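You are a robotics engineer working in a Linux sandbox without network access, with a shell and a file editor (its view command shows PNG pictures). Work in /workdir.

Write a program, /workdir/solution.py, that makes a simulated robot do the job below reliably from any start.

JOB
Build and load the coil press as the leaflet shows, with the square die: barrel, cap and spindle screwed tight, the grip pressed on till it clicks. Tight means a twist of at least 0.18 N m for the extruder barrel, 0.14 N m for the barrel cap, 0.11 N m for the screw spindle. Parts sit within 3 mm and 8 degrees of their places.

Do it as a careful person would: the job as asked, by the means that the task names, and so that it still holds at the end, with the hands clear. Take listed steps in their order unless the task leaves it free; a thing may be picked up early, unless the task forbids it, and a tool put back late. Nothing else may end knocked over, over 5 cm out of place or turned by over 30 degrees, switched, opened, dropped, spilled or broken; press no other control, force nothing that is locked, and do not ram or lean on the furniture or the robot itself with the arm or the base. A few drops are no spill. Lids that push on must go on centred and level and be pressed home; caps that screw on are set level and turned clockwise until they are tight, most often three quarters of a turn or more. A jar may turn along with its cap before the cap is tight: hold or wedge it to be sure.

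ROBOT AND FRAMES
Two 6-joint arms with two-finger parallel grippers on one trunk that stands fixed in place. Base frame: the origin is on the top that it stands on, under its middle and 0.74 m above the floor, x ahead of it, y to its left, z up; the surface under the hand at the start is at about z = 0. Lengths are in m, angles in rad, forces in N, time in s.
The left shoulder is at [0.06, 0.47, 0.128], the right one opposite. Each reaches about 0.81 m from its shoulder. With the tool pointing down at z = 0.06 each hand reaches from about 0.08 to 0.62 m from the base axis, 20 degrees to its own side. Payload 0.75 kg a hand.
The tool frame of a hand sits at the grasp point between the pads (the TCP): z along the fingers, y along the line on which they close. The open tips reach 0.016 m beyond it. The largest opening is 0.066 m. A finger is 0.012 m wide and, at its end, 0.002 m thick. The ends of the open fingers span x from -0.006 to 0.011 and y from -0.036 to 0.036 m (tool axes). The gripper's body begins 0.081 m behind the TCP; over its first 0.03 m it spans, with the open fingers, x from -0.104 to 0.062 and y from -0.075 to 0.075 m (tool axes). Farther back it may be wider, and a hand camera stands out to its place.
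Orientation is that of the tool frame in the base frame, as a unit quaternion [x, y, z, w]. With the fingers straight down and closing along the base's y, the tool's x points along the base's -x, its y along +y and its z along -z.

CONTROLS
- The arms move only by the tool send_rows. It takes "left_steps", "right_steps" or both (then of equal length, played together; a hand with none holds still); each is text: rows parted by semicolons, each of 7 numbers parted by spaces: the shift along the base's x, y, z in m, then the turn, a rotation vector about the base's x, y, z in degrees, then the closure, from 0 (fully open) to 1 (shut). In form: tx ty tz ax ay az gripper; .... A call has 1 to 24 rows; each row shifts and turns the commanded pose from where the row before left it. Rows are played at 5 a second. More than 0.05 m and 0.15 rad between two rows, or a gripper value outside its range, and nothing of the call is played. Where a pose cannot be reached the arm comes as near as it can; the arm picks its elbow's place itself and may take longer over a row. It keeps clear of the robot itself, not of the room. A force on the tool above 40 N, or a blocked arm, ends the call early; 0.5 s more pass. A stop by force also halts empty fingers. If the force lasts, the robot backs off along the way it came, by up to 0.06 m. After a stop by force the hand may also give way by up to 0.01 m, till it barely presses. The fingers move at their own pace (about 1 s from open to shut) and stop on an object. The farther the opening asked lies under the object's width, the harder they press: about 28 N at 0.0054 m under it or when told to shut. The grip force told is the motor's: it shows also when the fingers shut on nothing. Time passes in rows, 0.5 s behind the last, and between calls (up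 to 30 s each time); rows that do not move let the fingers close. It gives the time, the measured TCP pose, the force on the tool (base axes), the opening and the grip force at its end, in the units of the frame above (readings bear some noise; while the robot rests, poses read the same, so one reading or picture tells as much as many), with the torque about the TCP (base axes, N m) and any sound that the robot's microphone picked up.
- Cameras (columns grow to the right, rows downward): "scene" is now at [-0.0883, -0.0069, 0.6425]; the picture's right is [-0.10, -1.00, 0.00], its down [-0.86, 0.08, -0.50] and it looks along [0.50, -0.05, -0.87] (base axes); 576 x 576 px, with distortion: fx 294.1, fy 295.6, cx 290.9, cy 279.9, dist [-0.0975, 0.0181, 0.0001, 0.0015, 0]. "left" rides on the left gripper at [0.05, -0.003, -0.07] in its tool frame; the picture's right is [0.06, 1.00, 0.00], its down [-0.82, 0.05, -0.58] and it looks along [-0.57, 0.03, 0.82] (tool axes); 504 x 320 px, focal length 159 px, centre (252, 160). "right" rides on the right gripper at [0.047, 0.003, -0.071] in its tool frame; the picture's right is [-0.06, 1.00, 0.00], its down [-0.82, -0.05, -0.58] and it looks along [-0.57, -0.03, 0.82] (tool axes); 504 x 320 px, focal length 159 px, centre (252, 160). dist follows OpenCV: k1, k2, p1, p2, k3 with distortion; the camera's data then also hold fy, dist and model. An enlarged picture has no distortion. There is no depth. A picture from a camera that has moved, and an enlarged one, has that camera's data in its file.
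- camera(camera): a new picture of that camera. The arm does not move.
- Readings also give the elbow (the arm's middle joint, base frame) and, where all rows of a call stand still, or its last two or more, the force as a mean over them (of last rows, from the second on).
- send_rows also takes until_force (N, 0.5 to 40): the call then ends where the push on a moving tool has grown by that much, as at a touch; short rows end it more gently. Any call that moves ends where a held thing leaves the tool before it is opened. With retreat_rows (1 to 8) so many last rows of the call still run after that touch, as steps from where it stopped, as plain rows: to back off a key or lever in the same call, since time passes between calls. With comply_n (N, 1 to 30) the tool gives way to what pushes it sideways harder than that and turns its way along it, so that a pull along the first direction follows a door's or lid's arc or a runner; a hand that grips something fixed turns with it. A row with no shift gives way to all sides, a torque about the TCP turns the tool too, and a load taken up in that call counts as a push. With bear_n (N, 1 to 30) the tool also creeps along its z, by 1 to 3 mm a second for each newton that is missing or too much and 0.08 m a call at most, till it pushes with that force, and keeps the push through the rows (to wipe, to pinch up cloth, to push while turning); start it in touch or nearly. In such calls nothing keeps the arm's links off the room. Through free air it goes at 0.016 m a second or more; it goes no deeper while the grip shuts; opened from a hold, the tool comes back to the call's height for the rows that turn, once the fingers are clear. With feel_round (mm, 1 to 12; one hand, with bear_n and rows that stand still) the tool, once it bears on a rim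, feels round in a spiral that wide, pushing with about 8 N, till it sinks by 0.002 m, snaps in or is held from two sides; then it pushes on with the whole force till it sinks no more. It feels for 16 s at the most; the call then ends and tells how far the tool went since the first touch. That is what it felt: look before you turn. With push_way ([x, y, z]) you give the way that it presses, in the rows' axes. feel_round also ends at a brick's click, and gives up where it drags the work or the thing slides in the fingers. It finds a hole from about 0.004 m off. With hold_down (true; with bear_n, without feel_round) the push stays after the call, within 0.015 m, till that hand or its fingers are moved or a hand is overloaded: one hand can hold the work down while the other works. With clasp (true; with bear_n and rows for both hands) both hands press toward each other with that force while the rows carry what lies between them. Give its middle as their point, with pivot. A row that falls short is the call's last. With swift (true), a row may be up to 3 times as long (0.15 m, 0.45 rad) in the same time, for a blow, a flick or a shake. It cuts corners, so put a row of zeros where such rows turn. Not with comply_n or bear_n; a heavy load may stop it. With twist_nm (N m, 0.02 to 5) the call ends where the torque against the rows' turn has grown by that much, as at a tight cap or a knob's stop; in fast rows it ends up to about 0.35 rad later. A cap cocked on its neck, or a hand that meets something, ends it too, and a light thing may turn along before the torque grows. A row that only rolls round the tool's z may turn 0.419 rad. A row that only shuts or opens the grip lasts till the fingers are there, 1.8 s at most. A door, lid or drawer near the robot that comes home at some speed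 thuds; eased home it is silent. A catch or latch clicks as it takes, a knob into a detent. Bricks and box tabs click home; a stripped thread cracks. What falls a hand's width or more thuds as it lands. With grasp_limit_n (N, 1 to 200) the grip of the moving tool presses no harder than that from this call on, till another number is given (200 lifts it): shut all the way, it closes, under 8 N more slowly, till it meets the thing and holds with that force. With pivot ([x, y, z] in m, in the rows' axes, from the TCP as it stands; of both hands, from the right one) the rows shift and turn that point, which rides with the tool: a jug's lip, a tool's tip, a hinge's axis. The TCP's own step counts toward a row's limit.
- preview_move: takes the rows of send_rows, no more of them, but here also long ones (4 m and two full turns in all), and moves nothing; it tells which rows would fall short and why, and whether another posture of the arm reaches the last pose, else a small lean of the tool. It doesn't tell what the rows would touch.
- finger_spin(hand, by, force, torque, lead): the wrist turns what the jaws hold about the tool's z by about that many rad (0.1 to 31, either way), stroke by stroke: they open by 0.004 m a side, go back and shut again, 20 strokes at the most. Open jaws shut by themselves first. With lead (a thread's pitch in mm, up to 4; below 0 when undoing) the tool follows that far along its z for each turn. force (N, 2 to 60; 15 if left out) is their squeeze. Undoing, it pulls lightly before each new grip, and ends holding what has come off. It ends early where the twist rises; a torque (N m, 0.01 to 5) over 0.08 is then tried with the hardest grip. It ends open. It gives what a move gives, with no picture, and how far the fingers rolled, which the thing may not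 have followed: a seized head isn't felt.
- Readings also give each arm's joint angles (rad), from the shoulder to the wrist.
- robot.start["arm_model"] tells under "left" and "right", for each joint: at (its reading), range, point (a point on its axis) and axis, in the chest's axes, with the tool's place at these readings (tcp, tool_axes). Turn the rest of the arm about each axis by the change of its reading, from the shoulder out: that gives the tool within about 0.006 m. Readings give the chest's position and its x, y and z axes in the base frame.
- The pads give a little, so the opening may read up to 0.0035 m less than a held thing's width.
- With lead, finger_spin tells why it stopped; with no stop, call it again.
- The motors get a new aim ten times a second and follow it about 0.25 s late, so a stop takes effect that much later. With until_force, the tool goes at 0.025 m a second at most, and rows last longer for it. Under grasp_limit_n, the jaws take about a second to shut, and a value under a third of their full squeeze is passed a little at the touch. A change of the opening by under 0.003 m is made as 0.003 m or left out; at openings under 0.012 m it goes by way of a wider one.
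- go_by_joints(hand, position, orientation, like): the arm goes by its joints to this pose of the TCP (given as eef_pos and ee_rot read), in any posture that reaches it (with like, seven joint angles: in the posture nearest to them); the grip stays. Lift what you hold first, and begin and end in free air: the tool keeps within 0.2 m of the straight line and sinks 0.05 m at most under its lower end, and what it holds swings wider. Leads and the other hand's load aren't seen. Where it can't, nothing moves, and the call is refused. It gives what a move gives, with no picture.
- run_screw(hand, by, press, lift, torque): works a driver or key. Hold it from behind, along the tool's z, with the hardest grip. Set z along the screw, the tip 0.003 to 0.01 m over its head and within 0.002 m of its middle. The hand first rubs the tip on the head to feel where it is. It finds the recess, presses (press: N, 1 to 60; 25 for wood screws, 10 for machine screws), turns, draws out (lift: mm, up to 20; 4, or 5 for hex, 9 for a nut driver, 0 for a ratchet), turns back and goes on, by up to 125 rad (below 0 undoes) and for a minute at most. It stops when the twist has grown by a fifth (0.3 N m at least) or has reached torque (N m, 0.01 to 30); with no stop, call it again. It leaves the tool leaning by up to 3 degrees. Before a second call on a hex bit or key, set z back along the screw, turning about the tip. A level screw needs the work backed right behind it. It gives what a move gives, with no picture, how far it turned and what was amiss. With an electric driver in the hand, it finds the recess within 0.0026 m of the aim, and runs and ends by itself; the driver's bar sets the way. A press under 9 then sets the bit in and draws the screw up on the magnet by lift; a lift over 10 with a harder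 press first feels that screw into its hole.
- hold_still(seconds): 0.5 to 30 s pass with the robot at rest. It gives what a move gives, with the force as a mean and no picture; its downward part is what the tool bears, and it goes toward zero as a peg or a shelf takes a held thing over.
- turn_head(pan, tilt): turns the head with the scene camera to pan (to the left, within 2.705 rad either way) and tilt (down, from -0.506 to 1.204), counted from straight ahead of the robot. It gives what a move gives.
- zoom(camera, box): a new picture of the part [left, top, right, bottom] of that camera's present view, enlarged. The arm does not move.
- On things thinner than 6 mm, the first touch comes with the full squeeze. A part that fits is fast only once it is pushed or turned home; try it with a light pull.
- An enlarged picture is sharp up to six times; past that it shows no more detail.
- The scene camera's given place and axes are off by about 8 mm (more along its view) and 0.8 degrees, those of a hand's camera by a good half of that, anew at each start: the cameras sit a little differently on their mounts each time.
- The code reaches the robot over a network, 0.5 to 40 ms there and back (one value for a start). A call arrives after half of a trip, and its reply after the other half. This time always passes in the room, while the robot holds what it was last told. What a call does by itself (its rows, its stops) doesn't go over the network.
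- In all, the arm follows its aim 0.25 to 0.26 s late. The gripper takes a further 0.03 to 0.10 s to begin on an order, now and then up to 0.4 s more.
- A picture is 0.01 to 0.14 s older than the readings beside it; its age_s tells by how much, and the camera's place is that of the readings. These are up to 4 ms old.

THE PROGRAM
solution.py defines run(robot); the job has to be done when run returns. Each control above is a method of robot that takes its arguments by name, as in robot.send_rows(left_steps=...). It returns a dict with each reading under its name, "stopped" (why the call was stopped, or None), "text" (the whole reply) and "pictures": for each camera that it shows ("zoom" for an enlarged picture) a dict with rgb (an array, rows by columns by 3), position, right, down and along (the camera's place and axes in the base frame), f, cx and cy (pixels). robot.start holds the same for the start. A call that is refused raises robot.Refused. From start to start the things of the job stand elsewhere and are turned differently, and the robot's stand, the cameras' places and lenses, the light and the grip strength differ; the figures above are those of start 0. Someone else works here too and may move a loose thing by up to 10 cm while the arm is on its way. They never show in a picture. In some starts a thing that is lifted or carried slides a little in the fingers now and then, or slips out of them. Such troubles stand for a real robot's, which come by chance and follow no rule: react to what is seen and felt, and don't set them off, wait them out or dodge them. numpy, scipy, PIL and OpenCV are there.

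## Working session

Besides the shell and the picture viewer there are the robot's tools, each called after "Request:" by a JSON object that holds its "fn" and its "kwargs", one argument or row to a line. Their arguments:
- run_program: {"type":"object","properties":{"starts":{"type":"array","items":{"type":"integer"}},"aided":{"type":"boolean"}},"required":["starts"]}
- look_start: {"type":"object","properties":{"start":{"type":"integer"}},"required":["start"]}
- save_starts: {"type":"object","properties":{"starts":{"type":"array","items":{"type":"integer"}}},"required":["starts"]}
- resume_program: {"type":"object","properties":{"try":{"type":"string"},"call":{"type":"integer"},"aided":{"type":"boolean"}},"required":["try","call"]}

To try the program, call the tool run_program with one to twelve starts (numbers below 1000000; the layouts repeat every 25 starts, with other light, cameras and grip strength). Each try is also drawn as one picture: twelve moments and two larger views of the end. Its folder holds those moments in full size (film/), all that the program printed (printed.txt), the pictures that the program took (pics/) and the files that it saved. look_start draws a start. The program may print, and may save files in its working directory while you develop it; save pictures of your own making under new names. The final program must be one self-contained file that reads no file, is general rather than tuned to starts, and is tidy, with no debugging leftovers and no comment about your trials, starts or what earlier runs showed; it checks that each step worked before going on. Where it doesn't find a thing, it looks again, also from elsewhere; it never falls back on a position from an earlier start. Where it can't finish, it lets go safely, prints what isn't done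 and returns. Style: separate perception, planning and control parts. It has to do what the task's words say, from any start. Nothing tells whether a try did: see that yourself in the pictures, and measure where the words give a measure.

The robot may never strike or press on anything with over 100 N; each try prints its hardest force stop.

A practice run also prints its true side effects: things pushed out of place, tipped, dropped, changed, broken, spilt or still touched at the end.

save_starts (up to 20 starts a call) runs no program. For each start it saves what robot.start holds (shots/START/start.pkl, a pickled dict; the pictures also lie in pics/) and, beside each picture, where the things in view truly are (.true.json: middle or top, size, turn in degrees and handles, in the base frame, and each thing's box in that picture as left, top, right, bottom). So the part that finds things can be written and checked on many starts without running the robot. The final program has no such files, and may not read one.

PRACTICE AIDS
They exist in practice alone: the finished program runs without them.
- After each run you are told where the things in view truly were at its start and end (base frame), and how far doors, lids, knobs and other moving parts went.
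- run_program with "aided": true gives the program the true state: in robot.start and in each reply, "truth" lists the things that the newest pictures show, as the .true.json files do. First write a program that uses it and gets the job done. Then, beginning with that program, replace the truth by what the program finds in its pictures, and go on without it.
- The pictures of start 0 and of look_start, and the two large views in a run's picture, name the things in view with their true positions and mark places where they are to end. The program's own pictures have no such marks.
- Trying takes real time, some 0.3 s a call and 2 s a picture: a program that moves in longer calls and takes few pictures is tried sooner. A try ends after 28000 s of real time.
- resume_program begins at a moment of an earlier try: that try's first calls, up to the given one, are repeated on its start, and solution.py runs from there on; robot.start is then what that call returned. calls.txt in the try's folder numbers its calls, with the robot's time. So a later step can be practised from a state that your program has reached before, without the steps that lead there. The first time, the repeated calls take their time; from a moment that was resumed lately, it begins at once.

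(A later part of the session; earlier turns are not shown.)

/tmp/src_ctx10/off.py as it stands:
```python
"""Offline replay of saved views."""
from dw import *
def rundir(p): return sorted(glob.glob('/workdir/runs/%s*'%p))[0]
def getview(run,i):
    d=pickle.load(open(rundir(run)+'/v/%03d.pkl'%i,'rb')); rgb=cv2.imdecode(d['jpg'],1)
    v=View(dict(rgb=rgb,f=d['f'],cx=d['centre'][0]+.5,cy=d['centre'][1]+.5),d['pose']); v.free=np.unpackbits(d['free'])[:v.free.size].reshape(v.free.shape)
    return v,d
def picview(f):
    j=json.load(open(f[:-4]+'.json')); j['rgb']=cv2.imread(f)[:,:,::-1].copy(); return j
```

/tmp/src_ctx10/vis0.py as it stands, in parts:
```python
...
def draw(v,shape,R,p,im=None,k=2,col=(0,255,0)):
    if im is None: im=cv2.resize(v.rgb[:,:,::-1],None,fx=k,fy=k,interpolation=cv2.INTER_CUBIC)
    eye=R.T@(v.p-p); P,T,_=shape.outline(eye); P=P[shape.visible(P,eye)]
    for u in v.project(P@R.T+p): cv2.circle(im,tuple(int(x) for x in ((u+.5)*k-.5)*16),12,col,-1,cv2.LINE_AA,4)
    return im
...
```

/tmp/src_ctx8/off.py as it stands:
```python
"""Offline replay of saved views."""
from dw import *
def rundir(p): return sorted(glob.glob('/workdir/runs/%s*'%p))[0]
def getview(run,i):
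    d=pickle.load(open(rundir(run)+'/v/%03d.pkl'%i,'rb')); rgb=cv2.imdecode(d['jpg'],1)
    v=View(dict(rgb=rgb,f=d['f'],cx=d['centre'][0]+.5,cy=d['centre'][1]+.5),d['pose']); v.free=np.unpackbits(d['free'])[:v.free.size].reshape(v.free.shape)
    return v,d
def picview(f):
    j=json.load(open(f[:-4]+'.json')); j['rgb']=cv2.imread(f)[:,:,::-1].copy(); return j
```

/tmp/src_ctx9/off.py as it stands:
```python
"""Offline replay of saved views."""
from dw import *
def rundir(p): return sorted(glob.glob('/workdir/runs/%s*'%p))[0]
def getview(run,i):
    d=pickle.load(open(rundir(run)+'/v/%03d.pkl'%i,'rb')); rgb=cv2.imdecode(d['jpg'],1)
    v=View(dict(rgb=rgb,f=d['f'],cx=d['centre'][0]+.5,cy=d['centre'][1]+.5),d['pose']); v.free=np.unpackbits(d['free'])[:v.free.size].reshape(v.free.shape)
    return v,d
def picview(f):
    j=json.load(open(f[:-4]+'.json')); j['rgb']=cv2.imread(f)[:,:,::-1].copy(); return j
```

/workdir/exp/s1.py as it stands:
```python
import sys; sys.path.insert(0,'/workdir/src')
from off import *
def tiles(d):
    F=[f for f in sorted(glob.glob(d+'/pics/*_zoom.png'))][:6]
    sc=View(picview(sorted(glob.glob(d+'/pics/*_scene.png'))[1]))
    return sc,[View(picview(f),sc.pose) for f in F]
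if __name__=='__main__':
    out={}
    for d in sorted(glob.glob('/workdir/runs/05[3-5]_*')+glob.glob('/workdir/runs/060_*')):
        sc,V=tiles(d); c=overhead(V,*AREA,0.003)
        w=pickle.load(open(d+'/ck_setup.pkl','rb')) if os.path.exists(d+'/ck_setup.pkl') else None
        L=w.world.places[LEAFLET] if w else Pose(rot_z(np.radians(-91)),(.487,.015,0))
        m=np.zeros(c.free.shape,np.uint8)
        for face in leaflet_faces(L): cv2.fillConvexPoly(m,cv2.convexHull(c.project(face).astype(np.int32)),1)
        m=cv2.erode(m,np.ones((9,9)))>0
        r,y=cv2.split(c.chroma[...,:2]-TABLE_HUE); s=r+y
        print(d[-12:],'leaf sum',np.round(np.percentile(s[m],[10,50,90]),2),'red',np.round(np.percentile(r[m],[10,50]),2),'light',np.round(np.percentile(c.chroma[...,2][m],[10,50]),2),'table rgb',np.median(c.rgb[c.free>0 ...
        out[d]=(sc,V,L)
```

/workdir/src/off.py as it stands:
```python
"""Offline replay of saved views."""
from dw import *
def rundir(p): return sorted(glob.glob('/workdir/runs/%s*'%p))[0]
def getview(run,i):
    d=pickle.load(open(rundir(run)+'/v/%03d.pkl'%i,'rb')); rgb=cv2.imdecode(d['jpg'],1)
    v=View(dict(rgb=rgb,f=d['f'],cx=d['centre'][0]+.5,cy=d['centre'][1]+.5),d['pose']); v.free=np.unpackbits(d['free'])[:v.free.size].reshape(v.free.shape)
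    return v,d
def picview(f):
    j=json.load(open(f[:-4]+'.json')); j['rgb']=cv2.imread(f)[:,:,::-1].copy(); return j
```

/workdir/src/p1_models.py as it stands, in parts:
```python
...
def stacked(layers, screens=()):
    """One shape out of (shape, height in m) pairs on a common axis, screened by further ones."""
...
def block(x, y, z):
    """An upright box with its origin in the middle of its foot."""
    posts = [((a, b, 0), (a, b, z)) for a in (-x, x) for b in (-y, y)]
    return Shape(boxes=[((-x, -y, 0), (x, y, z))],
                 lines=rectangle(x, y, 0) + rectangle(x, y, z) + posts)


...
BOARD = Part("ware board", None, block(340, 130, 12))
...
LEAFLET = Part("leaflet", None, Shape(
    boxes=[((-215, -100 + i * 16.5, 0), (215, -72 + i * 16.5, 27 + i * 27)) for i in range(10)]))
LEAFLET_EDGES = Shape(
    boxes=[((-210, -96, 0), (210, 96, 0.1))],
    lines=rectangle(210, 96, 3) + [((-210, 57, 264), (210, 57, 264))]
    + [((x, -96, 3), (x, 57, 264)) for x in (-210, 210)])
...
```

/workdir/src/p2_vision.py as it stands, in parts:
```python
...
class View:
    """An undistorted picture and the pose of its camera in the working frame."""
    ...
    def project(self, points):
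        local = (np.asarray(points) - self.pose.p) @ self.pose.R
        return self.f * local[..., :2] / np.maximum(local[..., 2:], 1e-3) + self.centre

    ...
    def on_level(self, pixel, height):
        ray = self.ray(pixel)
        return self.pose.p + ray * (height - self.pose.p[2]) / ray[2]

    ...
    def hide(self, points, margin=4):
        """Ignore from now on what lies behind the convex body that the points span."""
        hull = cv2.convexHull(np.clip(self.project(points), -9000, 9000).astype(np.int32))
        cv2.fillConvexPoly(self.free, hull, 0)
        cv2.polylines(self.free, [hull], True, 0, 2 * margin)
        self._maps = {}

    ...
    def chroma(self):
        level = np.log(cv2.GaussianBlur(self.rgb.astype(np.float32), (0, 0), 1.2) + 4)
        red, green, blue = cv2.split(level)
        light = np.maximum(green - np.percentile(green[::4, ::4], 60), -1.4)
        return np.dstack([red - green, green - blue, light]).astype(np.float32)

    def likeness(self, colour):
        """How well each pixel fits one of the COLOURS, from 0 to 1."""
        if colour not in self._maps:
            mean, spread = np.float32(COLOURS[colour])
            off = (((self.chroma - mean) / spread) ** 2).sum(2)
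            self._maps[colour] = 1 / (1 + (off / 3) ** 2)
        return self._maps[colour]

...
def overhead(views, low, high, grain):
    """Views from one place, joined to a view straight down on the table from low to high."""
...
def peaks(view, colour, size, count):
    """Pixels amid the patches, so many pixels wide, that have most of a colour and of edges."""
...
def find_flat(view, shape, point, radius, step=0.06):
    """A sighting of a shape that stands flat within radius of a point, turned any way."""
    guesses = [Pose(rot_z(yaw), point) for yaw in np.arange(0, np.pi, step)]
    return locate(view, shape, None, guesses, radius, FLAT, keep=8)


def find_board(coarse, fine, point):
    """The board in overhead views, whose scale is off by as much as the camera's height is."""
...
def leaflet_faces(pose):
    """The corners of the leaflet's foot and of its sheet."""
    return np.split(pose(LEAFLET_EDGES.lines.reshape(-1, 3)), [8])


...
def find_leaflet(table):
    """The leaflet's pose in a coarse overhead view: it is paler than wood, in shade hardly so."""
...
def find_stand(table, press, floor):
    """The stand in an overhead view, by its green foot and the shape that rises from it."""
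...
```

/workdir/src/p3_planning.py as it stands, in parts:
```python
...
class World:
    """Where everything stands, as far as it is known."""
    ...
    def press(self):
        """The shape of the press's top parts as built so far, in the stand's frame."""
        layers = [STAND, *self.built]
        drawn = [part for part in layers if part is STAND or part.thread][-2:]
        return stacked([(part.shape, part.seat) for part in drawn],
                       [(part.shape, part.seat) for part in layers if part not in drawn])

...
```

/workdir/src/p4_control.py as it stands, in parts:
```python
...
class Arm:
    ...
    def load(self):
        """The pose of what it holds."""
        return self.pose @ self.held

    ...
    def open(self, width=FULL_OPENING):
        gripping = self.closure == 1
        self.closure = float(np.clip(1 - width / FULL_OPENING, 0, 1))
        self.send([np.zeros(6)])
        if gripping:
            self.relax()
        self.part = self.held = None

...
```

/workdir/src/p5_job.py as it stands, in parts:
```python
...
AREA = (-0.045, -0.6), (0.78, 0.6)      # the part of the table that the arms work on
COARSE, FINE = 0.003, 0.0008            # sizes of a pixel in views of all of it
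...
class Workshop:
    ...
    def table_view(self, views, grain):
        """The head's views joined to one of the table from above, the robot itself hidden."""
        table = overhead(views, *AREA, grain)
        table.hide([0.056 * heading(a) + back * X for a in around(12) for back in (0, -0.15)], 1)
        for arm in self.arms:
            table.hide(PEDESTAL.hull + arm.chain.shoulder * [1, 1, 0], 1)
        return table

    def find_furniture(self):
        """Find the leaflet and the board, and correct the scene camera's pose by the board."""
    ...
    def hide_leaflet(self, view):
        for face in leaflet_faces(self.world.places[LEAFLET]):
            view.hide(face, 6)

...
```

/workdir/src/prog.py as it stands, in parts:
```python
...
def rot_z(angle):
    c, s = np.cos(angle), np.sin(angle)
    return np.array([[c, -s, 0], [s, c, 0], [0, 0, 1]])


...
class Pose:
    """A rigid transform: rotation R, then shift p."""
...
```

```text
truly, at the end (base frame, m): extruder stand middle [0.547, -0.06, 0.046], turned 88.0 degrees; sealing ring middle [0.547, -0.06, 0.064], turned -2.0 degrees; terracotta clay plug middle [0.548, -0.06, 0.098], turned -149.0 degrees; white clay plug middle [0.546, -0.059, 0.122], turned -71.0 degrees; extruder barrel middle [0.547, -0.06, 0.114], turned 15.0 degrees; barrel cap middle [0.547, -0.06, 0.161], turned 147.0 degrees; screw spindle middle [0.547, -0.06, 0.193], turned -140.0 degrees; black hand grip middle [0.547, -0.06, 0.227], turned -133.0 degrees; blue towel middle [0.322, -0.541, 0.019], its own corners [[0.266, -0.623, 0.001], [0.216, -0.476, 0.002], [0.312, -0.466, 0.029], [0.437, -0.581, 0.001]], 25% lying open; teal t-shirt middle [0.382, 0.415, 0.035], its own corners (two of the hem, then the upper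 outer ends) [[0.462, 0.409, 0.002], [0.383, 0.389, 0.001], [0.364, 0.513, 0.001], [0.442, 0.341, 0.003]], the middle of its top edge [0.289, 0.467, 0.002], 18% lying open; folded teal t-shirt middle [0.546, 0.668, 0.031], turned 91.0 degrees; folded teal t-shirt middle [0.537, 0.663, 0.01], turned 89.0 degrees; round die middle [0.586, -0.351, 0.023], turned 88.0 degrees
The sealing ring is in place.
The square die is in place.
The extruder barrel is down and turns no more under a twist of 0.23 N m.
The extruder barrel is in place.
The terracotta clay plug is in place.
The white clay plug is in place.
The extruder piston is in place.
The barrel cap is down and turns no more under a twist of 0.18 N m.
The barrel cap is in place.
The screw spindle is down and turns no more under a twist of 0.14 N m.
The screw spindle is in place.
The black hand grip is in place.
The coil press is built and loaded.

start 1007: the program ran to its end; ended at 1672 s after 766 calls; force stops 0; side effects: none; picture: runs/064_start1007/film.png
truly, at the start (base frame, m): extruder stand middle [0.53, -0.075, 0.046], turned 90.0 degrees; sealing ring middle [0.49, -0.345, 0.023], turned 90.0 degrees; square die middle [0.58, -0.295, 0.023], turned 90.0 degrees; terracotta clay plug middle [0.556, 0.078, 0.024], turned -17.0 degrees; white clay plug middle [0.356, 0.141, 0.016], turned 88.0 degrees; extruder piston middle [0.626, 0.072, 0.022], turned 125.0 degrees; extruder barrel middle [0.409, -0.317, 0.037], turned -41.0 degrees; barrel cap middle [0.385, -0.129, 0.023], turned -101.0 degrees; screw spindle middle [0.488, 0.232, 0.024], turned -70.0 degrees; black hand grip middle [0.423, 0.272, 0.02], turned -89.0 degrees; coil press leaflet middle [0.207, -0.082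, 0.133], turned 90.0 degrees; strap die middle [0.58, -0.225, 0.023], turned 90.0 degrees; coil press ware board middle [0.51, -0.075, 0.02], turned 90.0 degrees; round die middle [0.58, -0.365, 0.023], turned 90.0 degrees; teal t-shirt middle [0.382, 0.415, 0.035], its own corners (two of the hem, then the upper outer ends) [[0.462, 0.409, 0.002], [0.383, 0.389, 0.001], [0.364, 0.513, 0.001], [0.442, 0.341, 0.003]], the middle of its top edge [0.289, 0.467, 0.002], 18% lying open; blue towel middle [0.322, -0.541, 0.019], its own corners [[0.266, -0.623, 0.001], [0.216, -0.476, 0.002], [0.312, -0.466, 0.029], [0.437, -0.581, 0.001]], 25% lying open
truly, at the end (base frame, m): extruder stand middle [0.529, -0.075, 0.046], turned 90.0 degrees; sealing ring middle [0.53, -0.076, 0.064], turned 86.0 degrees; terracotta clay plug middle [0.53, -0.076, 0.098], turned -75.0 degrees; white clay plug middle [0.529, -0.076, 0.122], turned -73.0 degrees; extruder piston middle [0.53, -0.075, 0.144], turned 34.0 degrees; extruder barrel middle [0.529, -0.075, 0.114], turned 55.0 degrees; barrel cap middle [0.529, -0.075, 0.162], turned 13.0 degrees; screw spindle middle [0.529, -0.075, 0.193], turned -128.0 degrees; black hand grip middle [0.529, -0.075, 0.227], turned 91.0 degrees; blue towel middle [0.322, -0.541, 0.019], its own corners [[0.266, -0.623, 0.001], [0.216, -0.476, 0.002], [0.312, -0.466, 0.029], [0.437, -0.581, 0.001]], 25% lying open; teal t-shirt middle [0.382, 0.415, 0.035], its own corners (two of the hem, then the upper outer ends) [[0.462, 0.409, 0.002], [0.383, 0.389, 0.001], [0.364, 0.513, 0.001], [0.442, 0.341, 0.003]], the middle of its top edge [0.289, 0.467, 0.002], 18% lying open; folded teal t-shirt middle [0.546, 0.668, 0.031], turned 91.0 degrees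; folded teal t-shirt middle [0.537, 0.663, 0.01], turned 89.0 degrees; round die middle [0.579, -0.365, 0.023], turned 90.0 degrees
The sealing ring is in place.
The square die is in place.
The extruder barrel is down and turns no more under a twist of 0.23 N m.
The extruder barrel is in place.
The terracotta clay plug is in place.
The white clay plug is in place.
The extruder piston is in place.
The barrel cap is down and turns no more under a twist of 0.18 N m.
The barrel cap is in place.
The screw spindle is down and turns no more under a twist of 0.14 N m.
The screw spindle is in place.
The black hand grip is in place.
The coil press is built and loaded.

start 1008: the program ran to its end; ended at 1413 s after 628 calls; force stops 0; side effects: none; picture: runs/064_start1008/film.png
truly, at the start (base frame, m): extruder stand middle [0.17, -0.025, 0.046], turned -90.0 degrees; sealing ring middle [0.21, 0.245, 0.023], turned -90.0 degrees; square die middle [0.12, 0.195, 0.023], turned -90.0 degrees; terracotta clay plug middle [0.236, -0.213, 0.024], turned 29.0 degrees; white clay plug middle [0.13, -0.137, 0.024], turned 170.0 degrees; extruder piston middle [0.034, -0.185, 0.01], turned 180.0 degrees; extruder barrel middle [0.022, 0.281, 0.029], turned 123.0 degrees; barrel cap middle [0.33, -0.169, 0.02], turned 162.0 degrees; screw spindle middle [0.297, -0.283, 0.024], turned -8.0 degrees; black hand grip middle [0.194, -0.317, 0.022], turned -40.0 degrees; coil press leaflet middle [0.493, 0.004, 0.133], turned -88.0 degrees; coil press ware board middle [0.19, -0.025, 0.02], turned -90.0 degrees; strap die middle [0.12, 0.125, 0.023], turned -90.0 degrees; round die middle [0.12, 0.265, 0.023], turned -90.0 degrees; blue towel middle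 [0.377, 0.441, 0.019], its own corners [[0.434, 0.523, 0.001], [0.484, 0.376, 0.002], [0.388, 0.366, 0.029], [0.263, 0.481, 0.001]], 25% lying open; teal t-shirt middle [0.318, -0.515, 0.035], its own corners (two of the hem, then the upper outer ends) [[0.238, -0.509, 0.002], [0.317, -0.489, 0.001], [0.336, -0.613, 0.001], [0.258, -0.441, 0.003]], the middle of its top edge [0.411, -0.567, 0.002], 18% lying open
truly, at the end (base frame, m): extruder stand middle [0.17, -0.026, 0.046], turned -90.0 degrees; sealing ring middle [0.17, -0.024, 0.064], turned -117.0 degrees; extruder barrel middle [0.17, -0.026, 0.114], turned 142.0 degrees; barrel cap middle [0.17, -0.026, 0.161], turned 92.0 degrees; black hand grip middle [0.17, -0.026, 0.227], turned -15.0 degrees; teal t-shirt middle [0.318, -0.515, 0.035], its own corners (two of the hem, then the upper outer ends) [[0.238, -0.509, 0.002], [0.317, -0.489, 0.001], [0.336, -0.613, 0.001], [0.258, -0.441, 0.003]], the middle of its top edge [0.411, -0.567, 0.002], 18% lying open; blue towel middle [0.377, 0.441, 0.019], its own corners [[0.434, 0.523, 0.001], [0.484, 0.376, 0.002], [0.388, 0.366, 0.029], [0.263, 0.481, 0.001]], 25% lying open; folded teal t-shirt middle [0.155, -0.768, 0.031], turned -89.0 degrees; folded teal t-shirt middle [0.164, -0.763, 0.01], turned -91.0 degrees; round die middle [0.12, 0.265, 0.023], turned -90.0 degrees
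The sealing ring stayed on the rim.
The sealing ring is in place.
The square die is in place.
Trouble: the extruder barrel slipped out of the fingers.
The extruder barrel is down and turns no more under a twist of 0.23 N m.
The extruder barrel is in place.
The terracotta clay plug is in place.
The white clay plug is in place.
The extruder piston is in place.
The barrel cap is down and turns no more under a twist of 0.18 N m.
The barrel cap is in place.
The screw spindle is down and turns no more under a twist of 0.14 N m.
The screw spindle is in place.
The black hand grip is in place.
The coil press is built and loaded.

start 1009: the program ran to its end; ended at 1643 s after 729 calls; force stops 0; side effects: none; picture: runs/064_start1009/film.png
truly, at the start (base frame, m): extruder stand middle [0.53, -0.075, 0.046], turned 90.0 degrees; sealing ring middle [0.49, -0.345, 0.023], turned 90.0 degrees; square die middle [0.58, -0.295, 0.023], turned 90.0 degrees; terracotta clay plug middle [0.366, 0.079, 0.018], turned -86.0 degrees; white clay plug middle [0.353, -0.031, 0.016], turned -88.0 degrees; extruder piston middle [0.529, 0.118, 0.022], turned 167.0 degrees; extruder barrel middle [0.406, -0.397, 0.036], turned -83.0 degrees; barrel cap middle [0.669, 0.166, 0.011], turned 14.0 degrees; screw spindle middle [0.481, 0.269, 0.017], turned 105.0 degrees; black hand grip middle [0.591, 0.23, 0.022], turned 100.0 degrees; coil press leaflet middle [0.223, -0.061, 0.133], turned 89.0 degrees; strap die middle [0.58, -0.225, 0.023], turned 90.0 degrees; coil press ware board middle [0.51, -0.075, 0.02], turned 90.0 degrees; round die middle [0.58, -0.365, 0.023], turned 90.0 degrees; blue towel middle [0.323, -0.541, 0.019], its own corners [[0.266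, -0.623, 0.001], [0.216, -0.476, 0.002], [0.312, -0.466, 0.029], [0.437, -0.581, 0.001]], 25% lying open; teal t-shirt middle [0.382, 0.415, 0.035], its own corners (two of the hem, then the upper outer ends) [[0.462, 0.409, 0.002], [0.383, 0.389, 0.001], [0.364, 0.513, 0.001], [0.442, 0.342, 0.003]], the middle of its top edge [0.289, 0.467, 0.002], 18% lying open
truly, at the end (base frame, m): extruder stand middle [0.53, -0.074, 0.046], turned 91.0 degrees; sealing ring middle [0.53, -0.074, 0.064], turned 87.0 degrees; terracotta clay plug middle [0.531, -0.075, 0.098], turned -114.0 degrees; white clay plug middle [0.53, -0.073, 0.122], turned -104.0 degrees; extruder piston middle [0.53, -0.075, 0.144], turned 94.0 degrees; extruder barrel middle [0.53, -0.074, 0.114], turned 33.0 degrees; barrel cap middle [0.53, -0.074, 0.162], turned 108.0 degrees; screw spindle middle [0.53, -0.074, 0.193], turned -130.0 degrees; black hand grip middle [0.53, -0.074, 0.227], turned 29.0 degrees; blue towel middle [0.323, -0.541, 0.019], its own corners [[0.266, -0.623, 0.001], [0.216, -0.476, 0.002], [0.312, -0.466, 0.029], [0.437, -0.581, 0.001]], 25% lying open; teal t-shirt middle [0.382, 0.415, 0.035], its own corners (two of the hem, then the upper outer ends) [[0.462, 0.409, 0.002], [0.383, 0.389, 0.001], [0.364, 0.513, 0.001], [0.442, 0.342, 0.003]], the middle of its top edge [0.289, 0.467, 0.002], 18% lying open; folded teal t-shirt middle [0.545, 0.668, 0.031], turned 91.0 degrees; folded teal t-shirt middle [0.537, 0.663, 0.01], turned 89.0 degrees; round die middle [0.58, -0.365, 0.023], turned 90.0 degrees
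The sealing ring is in place.
The square die is in place.
The extruder barrel is down and turns no more under a twist of 0.23 N m.
The extruder barrel is in place.
The terracotta clay plug is in place.
The white clay plug is in place.
The extruder piston is in place.
The barrel cap is down and turns no more under a twist of 0.18 N m.
The barrel cap is in place.
The screw spindle is down and turns no more under a twist of 0.14 N m.
The screw spindle is in place.
The black hand grip is in place.
The coil press is built and loaded.

start 1010: the program ran to its end; ended at 2024 s after 826 calls; force stops 1, the hardest at 40 N; side effects: none; picture: runs/064_start1010/film.png
truly, at the start (base frame, m): extruder stand middle [0.479, -0.107, 0.046], turned 155.0 degrees; sealing ring middle [0.49, -0.345, 0.023], turned 90.0 degrees; square die middle [0.58, -0.295, 0.023], turned 90.0 degrees; terracotta clay plug middle [0.675, 0.029, 0.012], turned -36.0 degrees; white clay plug middle [0.417, 0.027, 0.024], turned 37.0 degrees; extruder piston middle [0.503, 0.048, 0.022], turned -107.0 degrees; extruder barrel middle [0.652, -0.33, 0.032], turned 6.0 degrees; barrel cap middle [0.408, 0.11, 0.023], turned 134.0 degrees; screw spindle middle [0.331, 0.238, 0.012], turned 159.0 degrees; black hand grip middle [0.583, 0.225, 0.022], turned -102.0 degrees; coil press leaflet middle [0.206, -0.119, 0.133], turned 102.0 degrees; strap die middle [0.58, -0.225, 0.023], turned 90.0 degrees; round die middle [0.58, -0.365, 0.023], turned 90.0 degrees; coil press ware board middle [0.51, -0.075, 0.02], turned 90.0 degrees; blue towel middle [0.322, -0.541, 0.019], its own corners [[0.266, -0.623, 0.001], [0.216, -0.476, 0.002], [0.312, -0.466, 0.029],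 [0.437, -0.581, 0.001]], 25% lying open; teal t-shirt middle [0.382, 0.415, 0.035], its own corners (two of the hem, then the upper outer ends) [[0.462, 0.409, 0.002], [0.383, 0.389, 0.001], [0.364, 0.513, 0.001], [0.442, 0.341, 0.003]], the middle of its top edge [0.289, 0.467, 0.002], 18% lying open
truly, at the end (base frame, m): extruder stand middle [0.479, -0.108, 0.046], turned 155.0 degrees; sealing ring middle [0.479, -0.109, 0.064], turned 86.0 degrees; terracotta clay plug middle [0.478, -0.107, 0.098], turned -49.0 degrees; white clay plug middle [0.478, -0.108, 0.122], turned 11.0 degrees; extruder piston middle [0.478, -0.107, 0.144], turned -149.0 degrees; extruder barrel middle [0.479, -0.108, 0.114], turned 28.0 degrees; barrel cap middle [0.479, -0.108, 0.161], turned -75.0 degrees; screw spindle middle [0.479, -0.108, 0.193], turned 161.0 degrees; black hand grip middle [0.479, -0.108, 0.227], turned -67.0 degrees; blue towel middle [0.322, -0.541, 0.019], its own corners [[0.266, -0.623, 0.001], [0.216, -0.476, 0.002], [0.312, -0.466, 0.029], [0.437, -0.581, 0.001]], 25% lying open; teal t-shirt middle [0.382, 0.415, 0.035], its own corners (two of the hem, then the upper outer ends) [[0.462, 0.409, 0.002], [0.383, 0.389, 0.001], [0.364, 0.513, 0.001], [0.442, 0.341, 0.003]], the middle of its top edge [0.289, 0.467, 0.002], 18% lying open; folded teal t-shirt middle [0.546, 0.668, 0.031], turned 91.0 degrees; folded teal t-shirt middle [0.537, 0.663, 0.01], turned 89.0 degrees; round die middle [0.58, -0.366, 0.023], turned 90.0 degrees
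The sealing ring is in place.
The square die is in place.
The extruder barrel is down and turns no more under a twist of 0.23 N m.
The extruder barrel is in place.
The terracotta clay plug is not in its seat.
Trouble: no hand can take the terracotta clay plug as it lies.
Trouble: no hand can take the terracotta clay plug as it lies.
Trouble: no hand can take the terracotta clay plug as it lies.
Trouble: no hand can take the terracotta clay plug as it lies.
Trouble: no hand can take the terracotta clay plug as it lies.
Trouble: no hand can take the terracotta clay plug as it lies.
The terracotta clay plug is in place.
The white clay plug is in place.
Trouble: the extruder piston does not lie as it was seen.
The extruder piston is in place.
The barrel cap is down and turns no more under a twist of 0.18 N m.
The barrel cap is in place.
The screw spindle is down and turns no more under a twist of 0.14 N m.
The screw spindle is in place.
The black hand grip is in place.
The coil press is built and loaded.

start 1011: the program ran to its end; ended at 1773 s after 721 calls; force stops 0; side effects: none; picture: runs/064_start1011/film.png
truly, at the start (base frame, m): extruder stand middle [0.53, -0.087, 0.046], turned -75.0 degrees; sealing ring middle [0.49, -0.345, 0.023], turned 90.0 degrees; square die middle [0.58, -0.295, 0.023], turned 90.0 degrees; terracotta clay plug middle [0.382, -0.143, 0.024], turned -175.0 degrees; white clay plug middle [0.398, -0.04, 0.024], turned 90.0 degrees; extruder piston middle [0.467, 0.14, 0.022], turned 71.0 degrees; extruder barrel middle [0.415, -0.238, 0.037], turned 154.0 degrees; barrel cap middle [0.637, 0.146, 0.023], turned -128.0 degrees; screw spindle middle [0.519, 0.258, 0.021], turned 53.0 degrees; black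 hand grip middle [0.578, 0.281, 0.018], turned -175.0 degrees; coil press leaflet middle [0.241, -0.05, 0.133], turned 92.0 degrees; strap die middle [0.58, -0.225, 0.023], turned 90.0 degrees; coil press ware board middle [0.51, -0.075, 0.02], turned 90.0 degrees; round die middle [0.58, -0.365, 0.023], turned 90.0 degrees; blue towel middle [0.323, -0.541, 0.019], its own corners [[0.266, -0.623, 0.001], [0.216, -0.476, 0.002], [0.312, -0.466, 0.029], [0.437, -0.581, 0.001]], 25% lying open; teal t-shirt middle [0.382, 0.415, 0.035], its own corners (two of the hem, then the upper outer ends) [[0.462, 0.409, 0.002], [0.383, 0.389, 0.001], [0.364, 0.513, 0.001], [0.442, 0.342, 0.003]], the middle of its top edge [0.289, 0.467, 0.002], 18% lying open
truly, at the end (base frame, m): extruder stand middle [0.53, -0.088, 0.046], turned -75.0 degrees; sealing ring middle [0.53, -0.088, 0.064], turned 84.0 degrees; terracotta clay plug middle [0.531, -0.088, 0.098], turned 73.0 degrees; white clay plug middle [0.53, -0.088, 0.122], turned 38.0 degrees; extruder piston middle [0.53, -0.088, 0.144], turned -18.0 degrees; extruder barrel middle [0.53, -0.088, 0.114], turned 146.0 degrees; barrel cap middle [0.53, -0.088, 0.161], turned -6.0 degrees; screw spindle middle [0.53, -0.088, 0.193], turned 120.0 degrees; black hand grip middle [0.53, -0.088, 0.227], turned 46.0 degrees; blue towel middle [0.323, -0.541, 0.019], its own corners [[0.266, -0.623, 0.001], [0.216, -0.476, 0.002], [0.312, -0.466, 0.029], [0.437, -0.581, 0.001]], 25% lying open; teal t-shirt middle [0.382, 0.415, 0.035], its own corners (two of the hem, then the upper outer ends) [[0.462, 0.409, 0.002], [0.383, 0.389, 0.001], [0.364, 0.513, 0.001], [0.442, 0.342, 0.003]], the middle of its top edge [0.289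, 0.467, 0.002], 18% lying open; folded teal t-shirt middle [0.545, 0.668, 0.031], turned 91.0 degrees; folded teal t-shirt middle [0.537, 0.663, 0.01], turned 89.0 degrees; round die middle [0.58, -0.365, 0.023], turned 90.0 degrees
The sealing ring is in place.
The square die is in place.
Trouble: the extruder barrel is not where it was seen.
Trouble: the extruder barrel slipped out of the fingers.
The extruder barrel is down and turns no more under a twist of 0.23 N m.
The extruder barrel is in place.
The terracotta clay plug is in place.
The white clay plug is in place.
The extruder piston is in place.
The barrel cap is down and turns no more under a twist of 0.18 N m.
The barrel cap is in place.
The screw spindle is down and turns no more under a twist of 0.14 N m.
The screw spindle is in place.
The black hand grip is in place.
The coil press is built and loaded.
```

```bash
cd /workdir; cp solution.py runs/sol_064.py; ls runs/064_start1003/pics | head -30; head -20 runs/064_start1003/calls.txt | cut -c1-150; cat exp/s2.py
```

```text
000_left.json
000_left.png
000_right.json
000_right.png
000_scene.json
000_scene.png
002_scene.json
002_scene.png
007_zoom.json
007_zoom.png
008_zoom.json
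008_zoom.png
009_zoom.json
009_zoom.png
010_zoom.json
010_zoom.png
011_zoom.json
011_zoom.png
012_zoom.json
012_zoom.png
013_zoom.json
013_zoom.png
015_zoom.json
015_zoom.png
016_zoom.json
016_zoom.png
017_zoom.json
017_zoom.png
018_zoom.json
018_zoom.png
1 1.9 s turn_head
2 2.0 s camera
3 5.0 s send_rows
4 10.4 s send_rows
5 13.0 s send_rows
6 13.0 s zoom
7 13.1 s zoom
8 13.1 s zoom
9 13.2 s zoom
10 13.2 s zoom
11 13.3 s zoom
12 22.4 s zoom
13 22.5 s zoom
14 22.5 s zoom
15 22.6 s zoom
16 22.6 s zoom
17 22.6 s zoom
18 27.1 s turn_head
19 27.2 s camera
20 27.2 s zoom
import sys; sys.path.insert(0,'/workdir/exp')
from s1 import *
R=[];_f=prog.fit_leaflet
def ff(t,p,b):
    r=_f(t,p,b); R.append((r[1],p.sum(),r[0])); return r
prog.fit_leaflet=ff
w=pickle.load(open(rundir('060_start309')+'/ck_setup.pkl','rb'))
for d in [rundir(x) for x in sys.argv[1:]]:
    sc,V=tiles(d); w.scene=View(picview(sorted(glob.glob(d+'/pics/*_scene.png'))[1])); w.photograph=lambda: V
    o=pickle.load(open(d+'/ck_setup.pkl','rb')).world.places if os.path.exists(d+'/ck_setup.pkl') else {LEAFLET:Pose(rot_z(np.radians(-91)),(.487,.015,0)),BOARD:Pose(rot_z(np.pi/2),(.1956,-.018,0))}
    L=o[LEAFLET]; R.clear(); t=time.time(); w.find_furniture(); P=w.world.places[LEAFLET]; B=w.world.places[BOARD]
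    s=int(d.split('start')[1])%25; T={t['name']:t for t in json.load(open(f'shots/{s}/pics/000_scene.true.json'))['things']}
    print(d[-12:],'d',mm(P.p-L.p),'%.1f'%np.degrees(wrap(P.yaw-L.yaw)),'board',mm(B.p-o[BOARD].p),'%.0fs'%(time.time()-t),' '.join('%d/%.0f/%.2f'%(a/1000,1000*norm(r.p-P.p),s) for r,a,s in R[len(R)//2:]))
    print('     abs',mm(P.p-B.p),'%.1f'%np.degrees(P.yaw-B.yaw), 'true',mm(np.subtract(T['coil press leaflet']['centre'],T['coil press ware board']['centre'])))
```

View /workdir/runs/064_start1003/film.png

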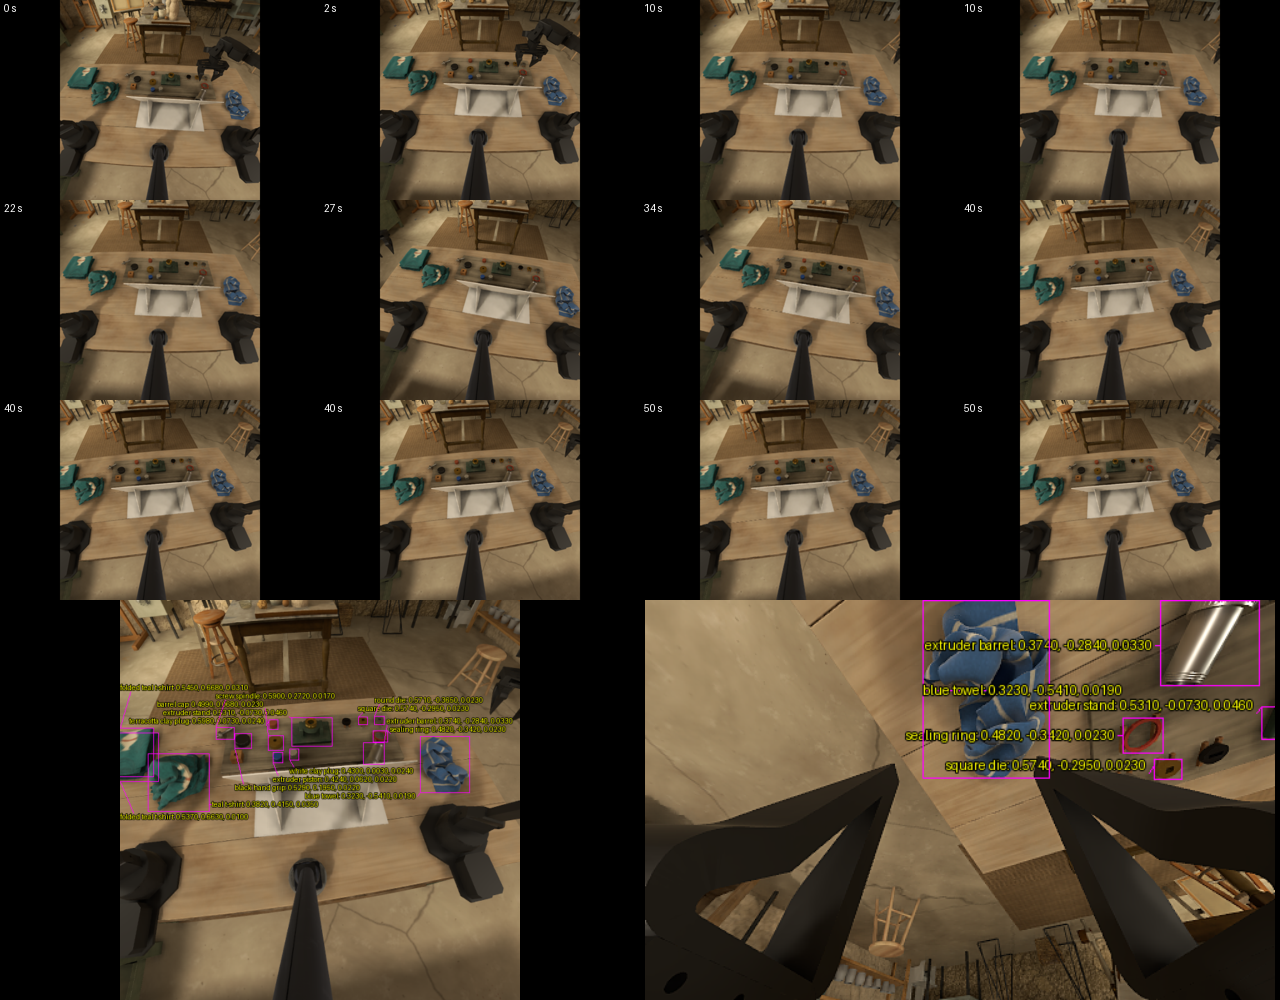

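```bash
cd /workdir; cat exp/s1.py; cat > exp/s13.py <<'E'
import sys; sys.path.insert(0,'/workdir/exp')
from s1 import *
w=pickle.load(open(rundir('060_start309')+'/ck_setup.pkl','rb'))
d=rundir(sys.argv[1]); sc,V=tiles(d); w.scene=View(picview(sorted(glob.glob(d+'/pics/*_scene.png'))[1])); w.photograph=lambda: V
w.world=World(); w.find_furniture(); W=w.world
print(pp(W.places[BOARD]),pp(W.places[LEAFLET]))
T=w.table_view(V,FINE); w.hide_leaflet(T)
s=find_stand(T,W.press(),W.floor); print(pp(s.pose),s.edges,s.score)
pk=peaks(T,'green',110,5); print([mm(T.on_level(p,.03)) for p in pk])
im=T.rgb[:,:,::-1].copy(); im[T.free==0]=im[T.free==0]*.7
draw(T,stacked([(W.press(),0),(block(75,55,13.5),0)]),s.pose,im,1); draw(T,BOARD.shape,W.places[BOARD],im,1)
u=T.project(np.array([.5,-.12,.013])).astype(int); print(T.chroma[u[1]-8:u[1]+8,u[0]-8:u[0]+8].mean((0,1)))
L=cv2.cvtColor((255*T.likeness('green')).astype(np.uint8),cv2.COLOR_GRAY2BGR)
cv2.imwrite('/workdir/view/a.png',np.vstack([im[100:600],L[100:600]]))
E
OMP_NUM_THREADS=1 python exp/s13.py 064_start1003
```

```text
import sys; sys.path.insert(0,'/workdir/src')
from off import *
def tiles(d):
    F=[f for f in sorted(glob.glob(d+'/pics/*_zoom.png'))][:6]
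    sc=View(picview(sorted(glob.glob(d+'/pics/*_scene.png'))[1]))
    return sc,[View(picview(f),sc.pose) for f in F]
if __name__=='__main__':
    out={}
    for d in sorted(glob.glob('/workdir/runs/05[3-5]_*')+glob.glob('/workdir/runs/060_*')):
        sc,V=tiles(d); c=overhead(V,*AREA,0.003)
        w=pickle.load(open(d+'/ck_setup.pkl','rb')) if os.path.exists(d+'/ck_setup.pkl') else None
        L=w.world.places[LEAFLET] if w else Pose(rot_z(np.radians(-91)),(.487,.015,0))
        m=np.zeros(c.free.shape,np.uint8)
        for face in leaflet_faces(L): cv2.fillConvexPoly(m,cv2.convexHull(c.project(face).astype(np.int32)),1)
        m=cv2.erode(m,np.ones((9,9)))>0
        r,y=cv2.split(c.chroma[...,:2]-TABLE_HUE); s=r+y
        print(d[-12:],'leaf sum',np.round(np.percentile(s[m],[10,50,90]),2),'red',np.round(np.percentile(r[m],[10,50]),2),'light',np.round(np.percentile(c.chroma[...,2][m],[10,50]),2),'table rgb',np.median(c.rgb[c.free>0],axis=0),'board',np.round(np.median(s[~m&(s>-.1)&(s<.1)]),2))
        out[d]=(sc,V,L)
[287.5 47.3 0.0](-0.00 0.00 1.00) [253.4 -40.8 -0.6](-0.00 -0.00 1.00)
[603.3 -83.5 0.7](0.00 0.00 1.00) 0.33902171569201073 0.29085407010749664
['[558.1 -124.3 30.0]', '[623.9 -27.9 30.0]', '[548.9 -29.5 30.0]', '[633.0 -128.9 30.0]', '[467.8 457.1 30.0]']
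[ 0.19  0.32 -0.52]
```

View /workdir/view/a.png

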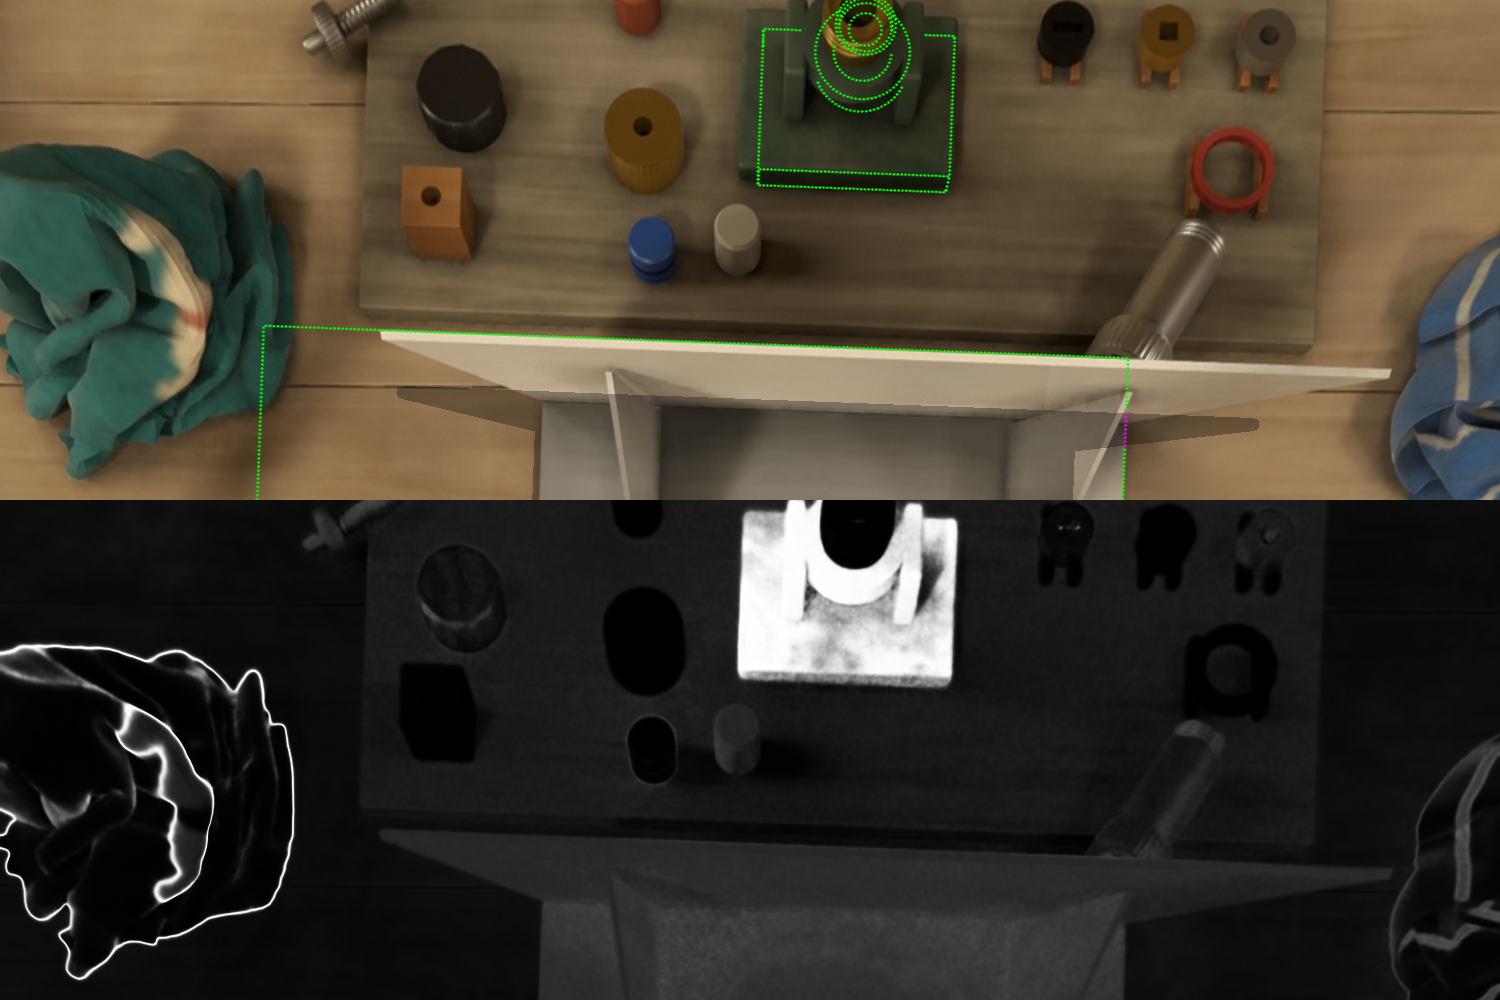

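```bash
cd /workdir; cat > exp/s14.py <<'E'
import sys; sys.path.insert(0,'/workdir/exp')
from s1 import *
w=pickle.load(open(rundir('060_start309')+'/ck_setup.pkl','rb'))
d=rundir(sys.argv[1]); sc,V=tiles(d)
_f=prog.fit_leaflet
def ff(t,p,b):
    r=_f(t,p,b); print('  fit',p.sum(),'%.2f'%r[0],pp(r[1]),'%.0f'%np.degrees(r[1].yaw)); return r
prog.fit_leaflet=ff
T=w.table_view(V,COARSE); L=find_leaflet(T); print(pp(L),np.degrees(L.yaw))
coarse,fine=overhead(V,*AREA,COARSE),overhead(V,*AREA,FINE)
for t,face in product((coarse,fine),leaflet_faces(L)): t.hide(face,3)
r=find_flat(coarse,BOARD.shape,[*np.mean(AREA,axis=0),0],.33); print('rough',pp(r.pose),r.score)
B=find_board(coarse,fine,[*np.mean(AREA,axis=0),0]); print(pp(B.pose),B.score,B.edges)
B2=find_board(coarse,fine,[.51,-.073,0]); print(pp(B2.pose),B2.score,B2.edges)
im=fine.rgb[:,:,::-1].copy(); im[fine.free==0]=im[fine.free==0]*.7
draw(fine,BOARD.shape,B.pose,im,1); draw(fine,BOARD.shape,Pose(rot_z(np.radians(88)),(.511,-.073,0)),im,1,(255,255,0));draw(fine,BOARD.shape,r.pose,im,1,(0,0,255)); draw(fine,LEAFLET_EDGES,L,im,1,(0,255,255))
cv2.imwrite('/workdir/view/a.png',im)
E
OMP_NUM_THREADS=1 python exp/s14.py 064_start1003
```

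```text
  fit 13195 0.09 [248.3 -49.0 0.0](0.00 0.00 1.00) 87
  fit 13850 0.13 [248.8 -55.3 0.0](0.00 0.00 1.00) 87
  fit 14431 0.16 [250.0 -52.3 0.0](0.00 0.00 1.00) 87
  fit 15295 0.21 [250.3 -60.4 0.0](0.00 0.00 1.00) 87
  fit 5609 0.73 [489.6 108.4 0.0](0.00 0.00 1.00) 163
  fit 29063 0.45 [258.9 -36.6 0.0](0.00 0.00 1.00) -107
[240.8 -44.4 1.4](0.00 -0.00 1.00) 87.00087134747046
rough [269.8 76.0 0.4](-0.00 -0.00 1.00) 0.4131749219648726
[287.1 56.1 -43.9](0.00 -0.01 1.00) 0.46458476289067085 0.6200317447522197
[511.2 -58.5 18.5](-0.01 -0.02 1.00) 0.6411198432262322 0.6501327693157382
```

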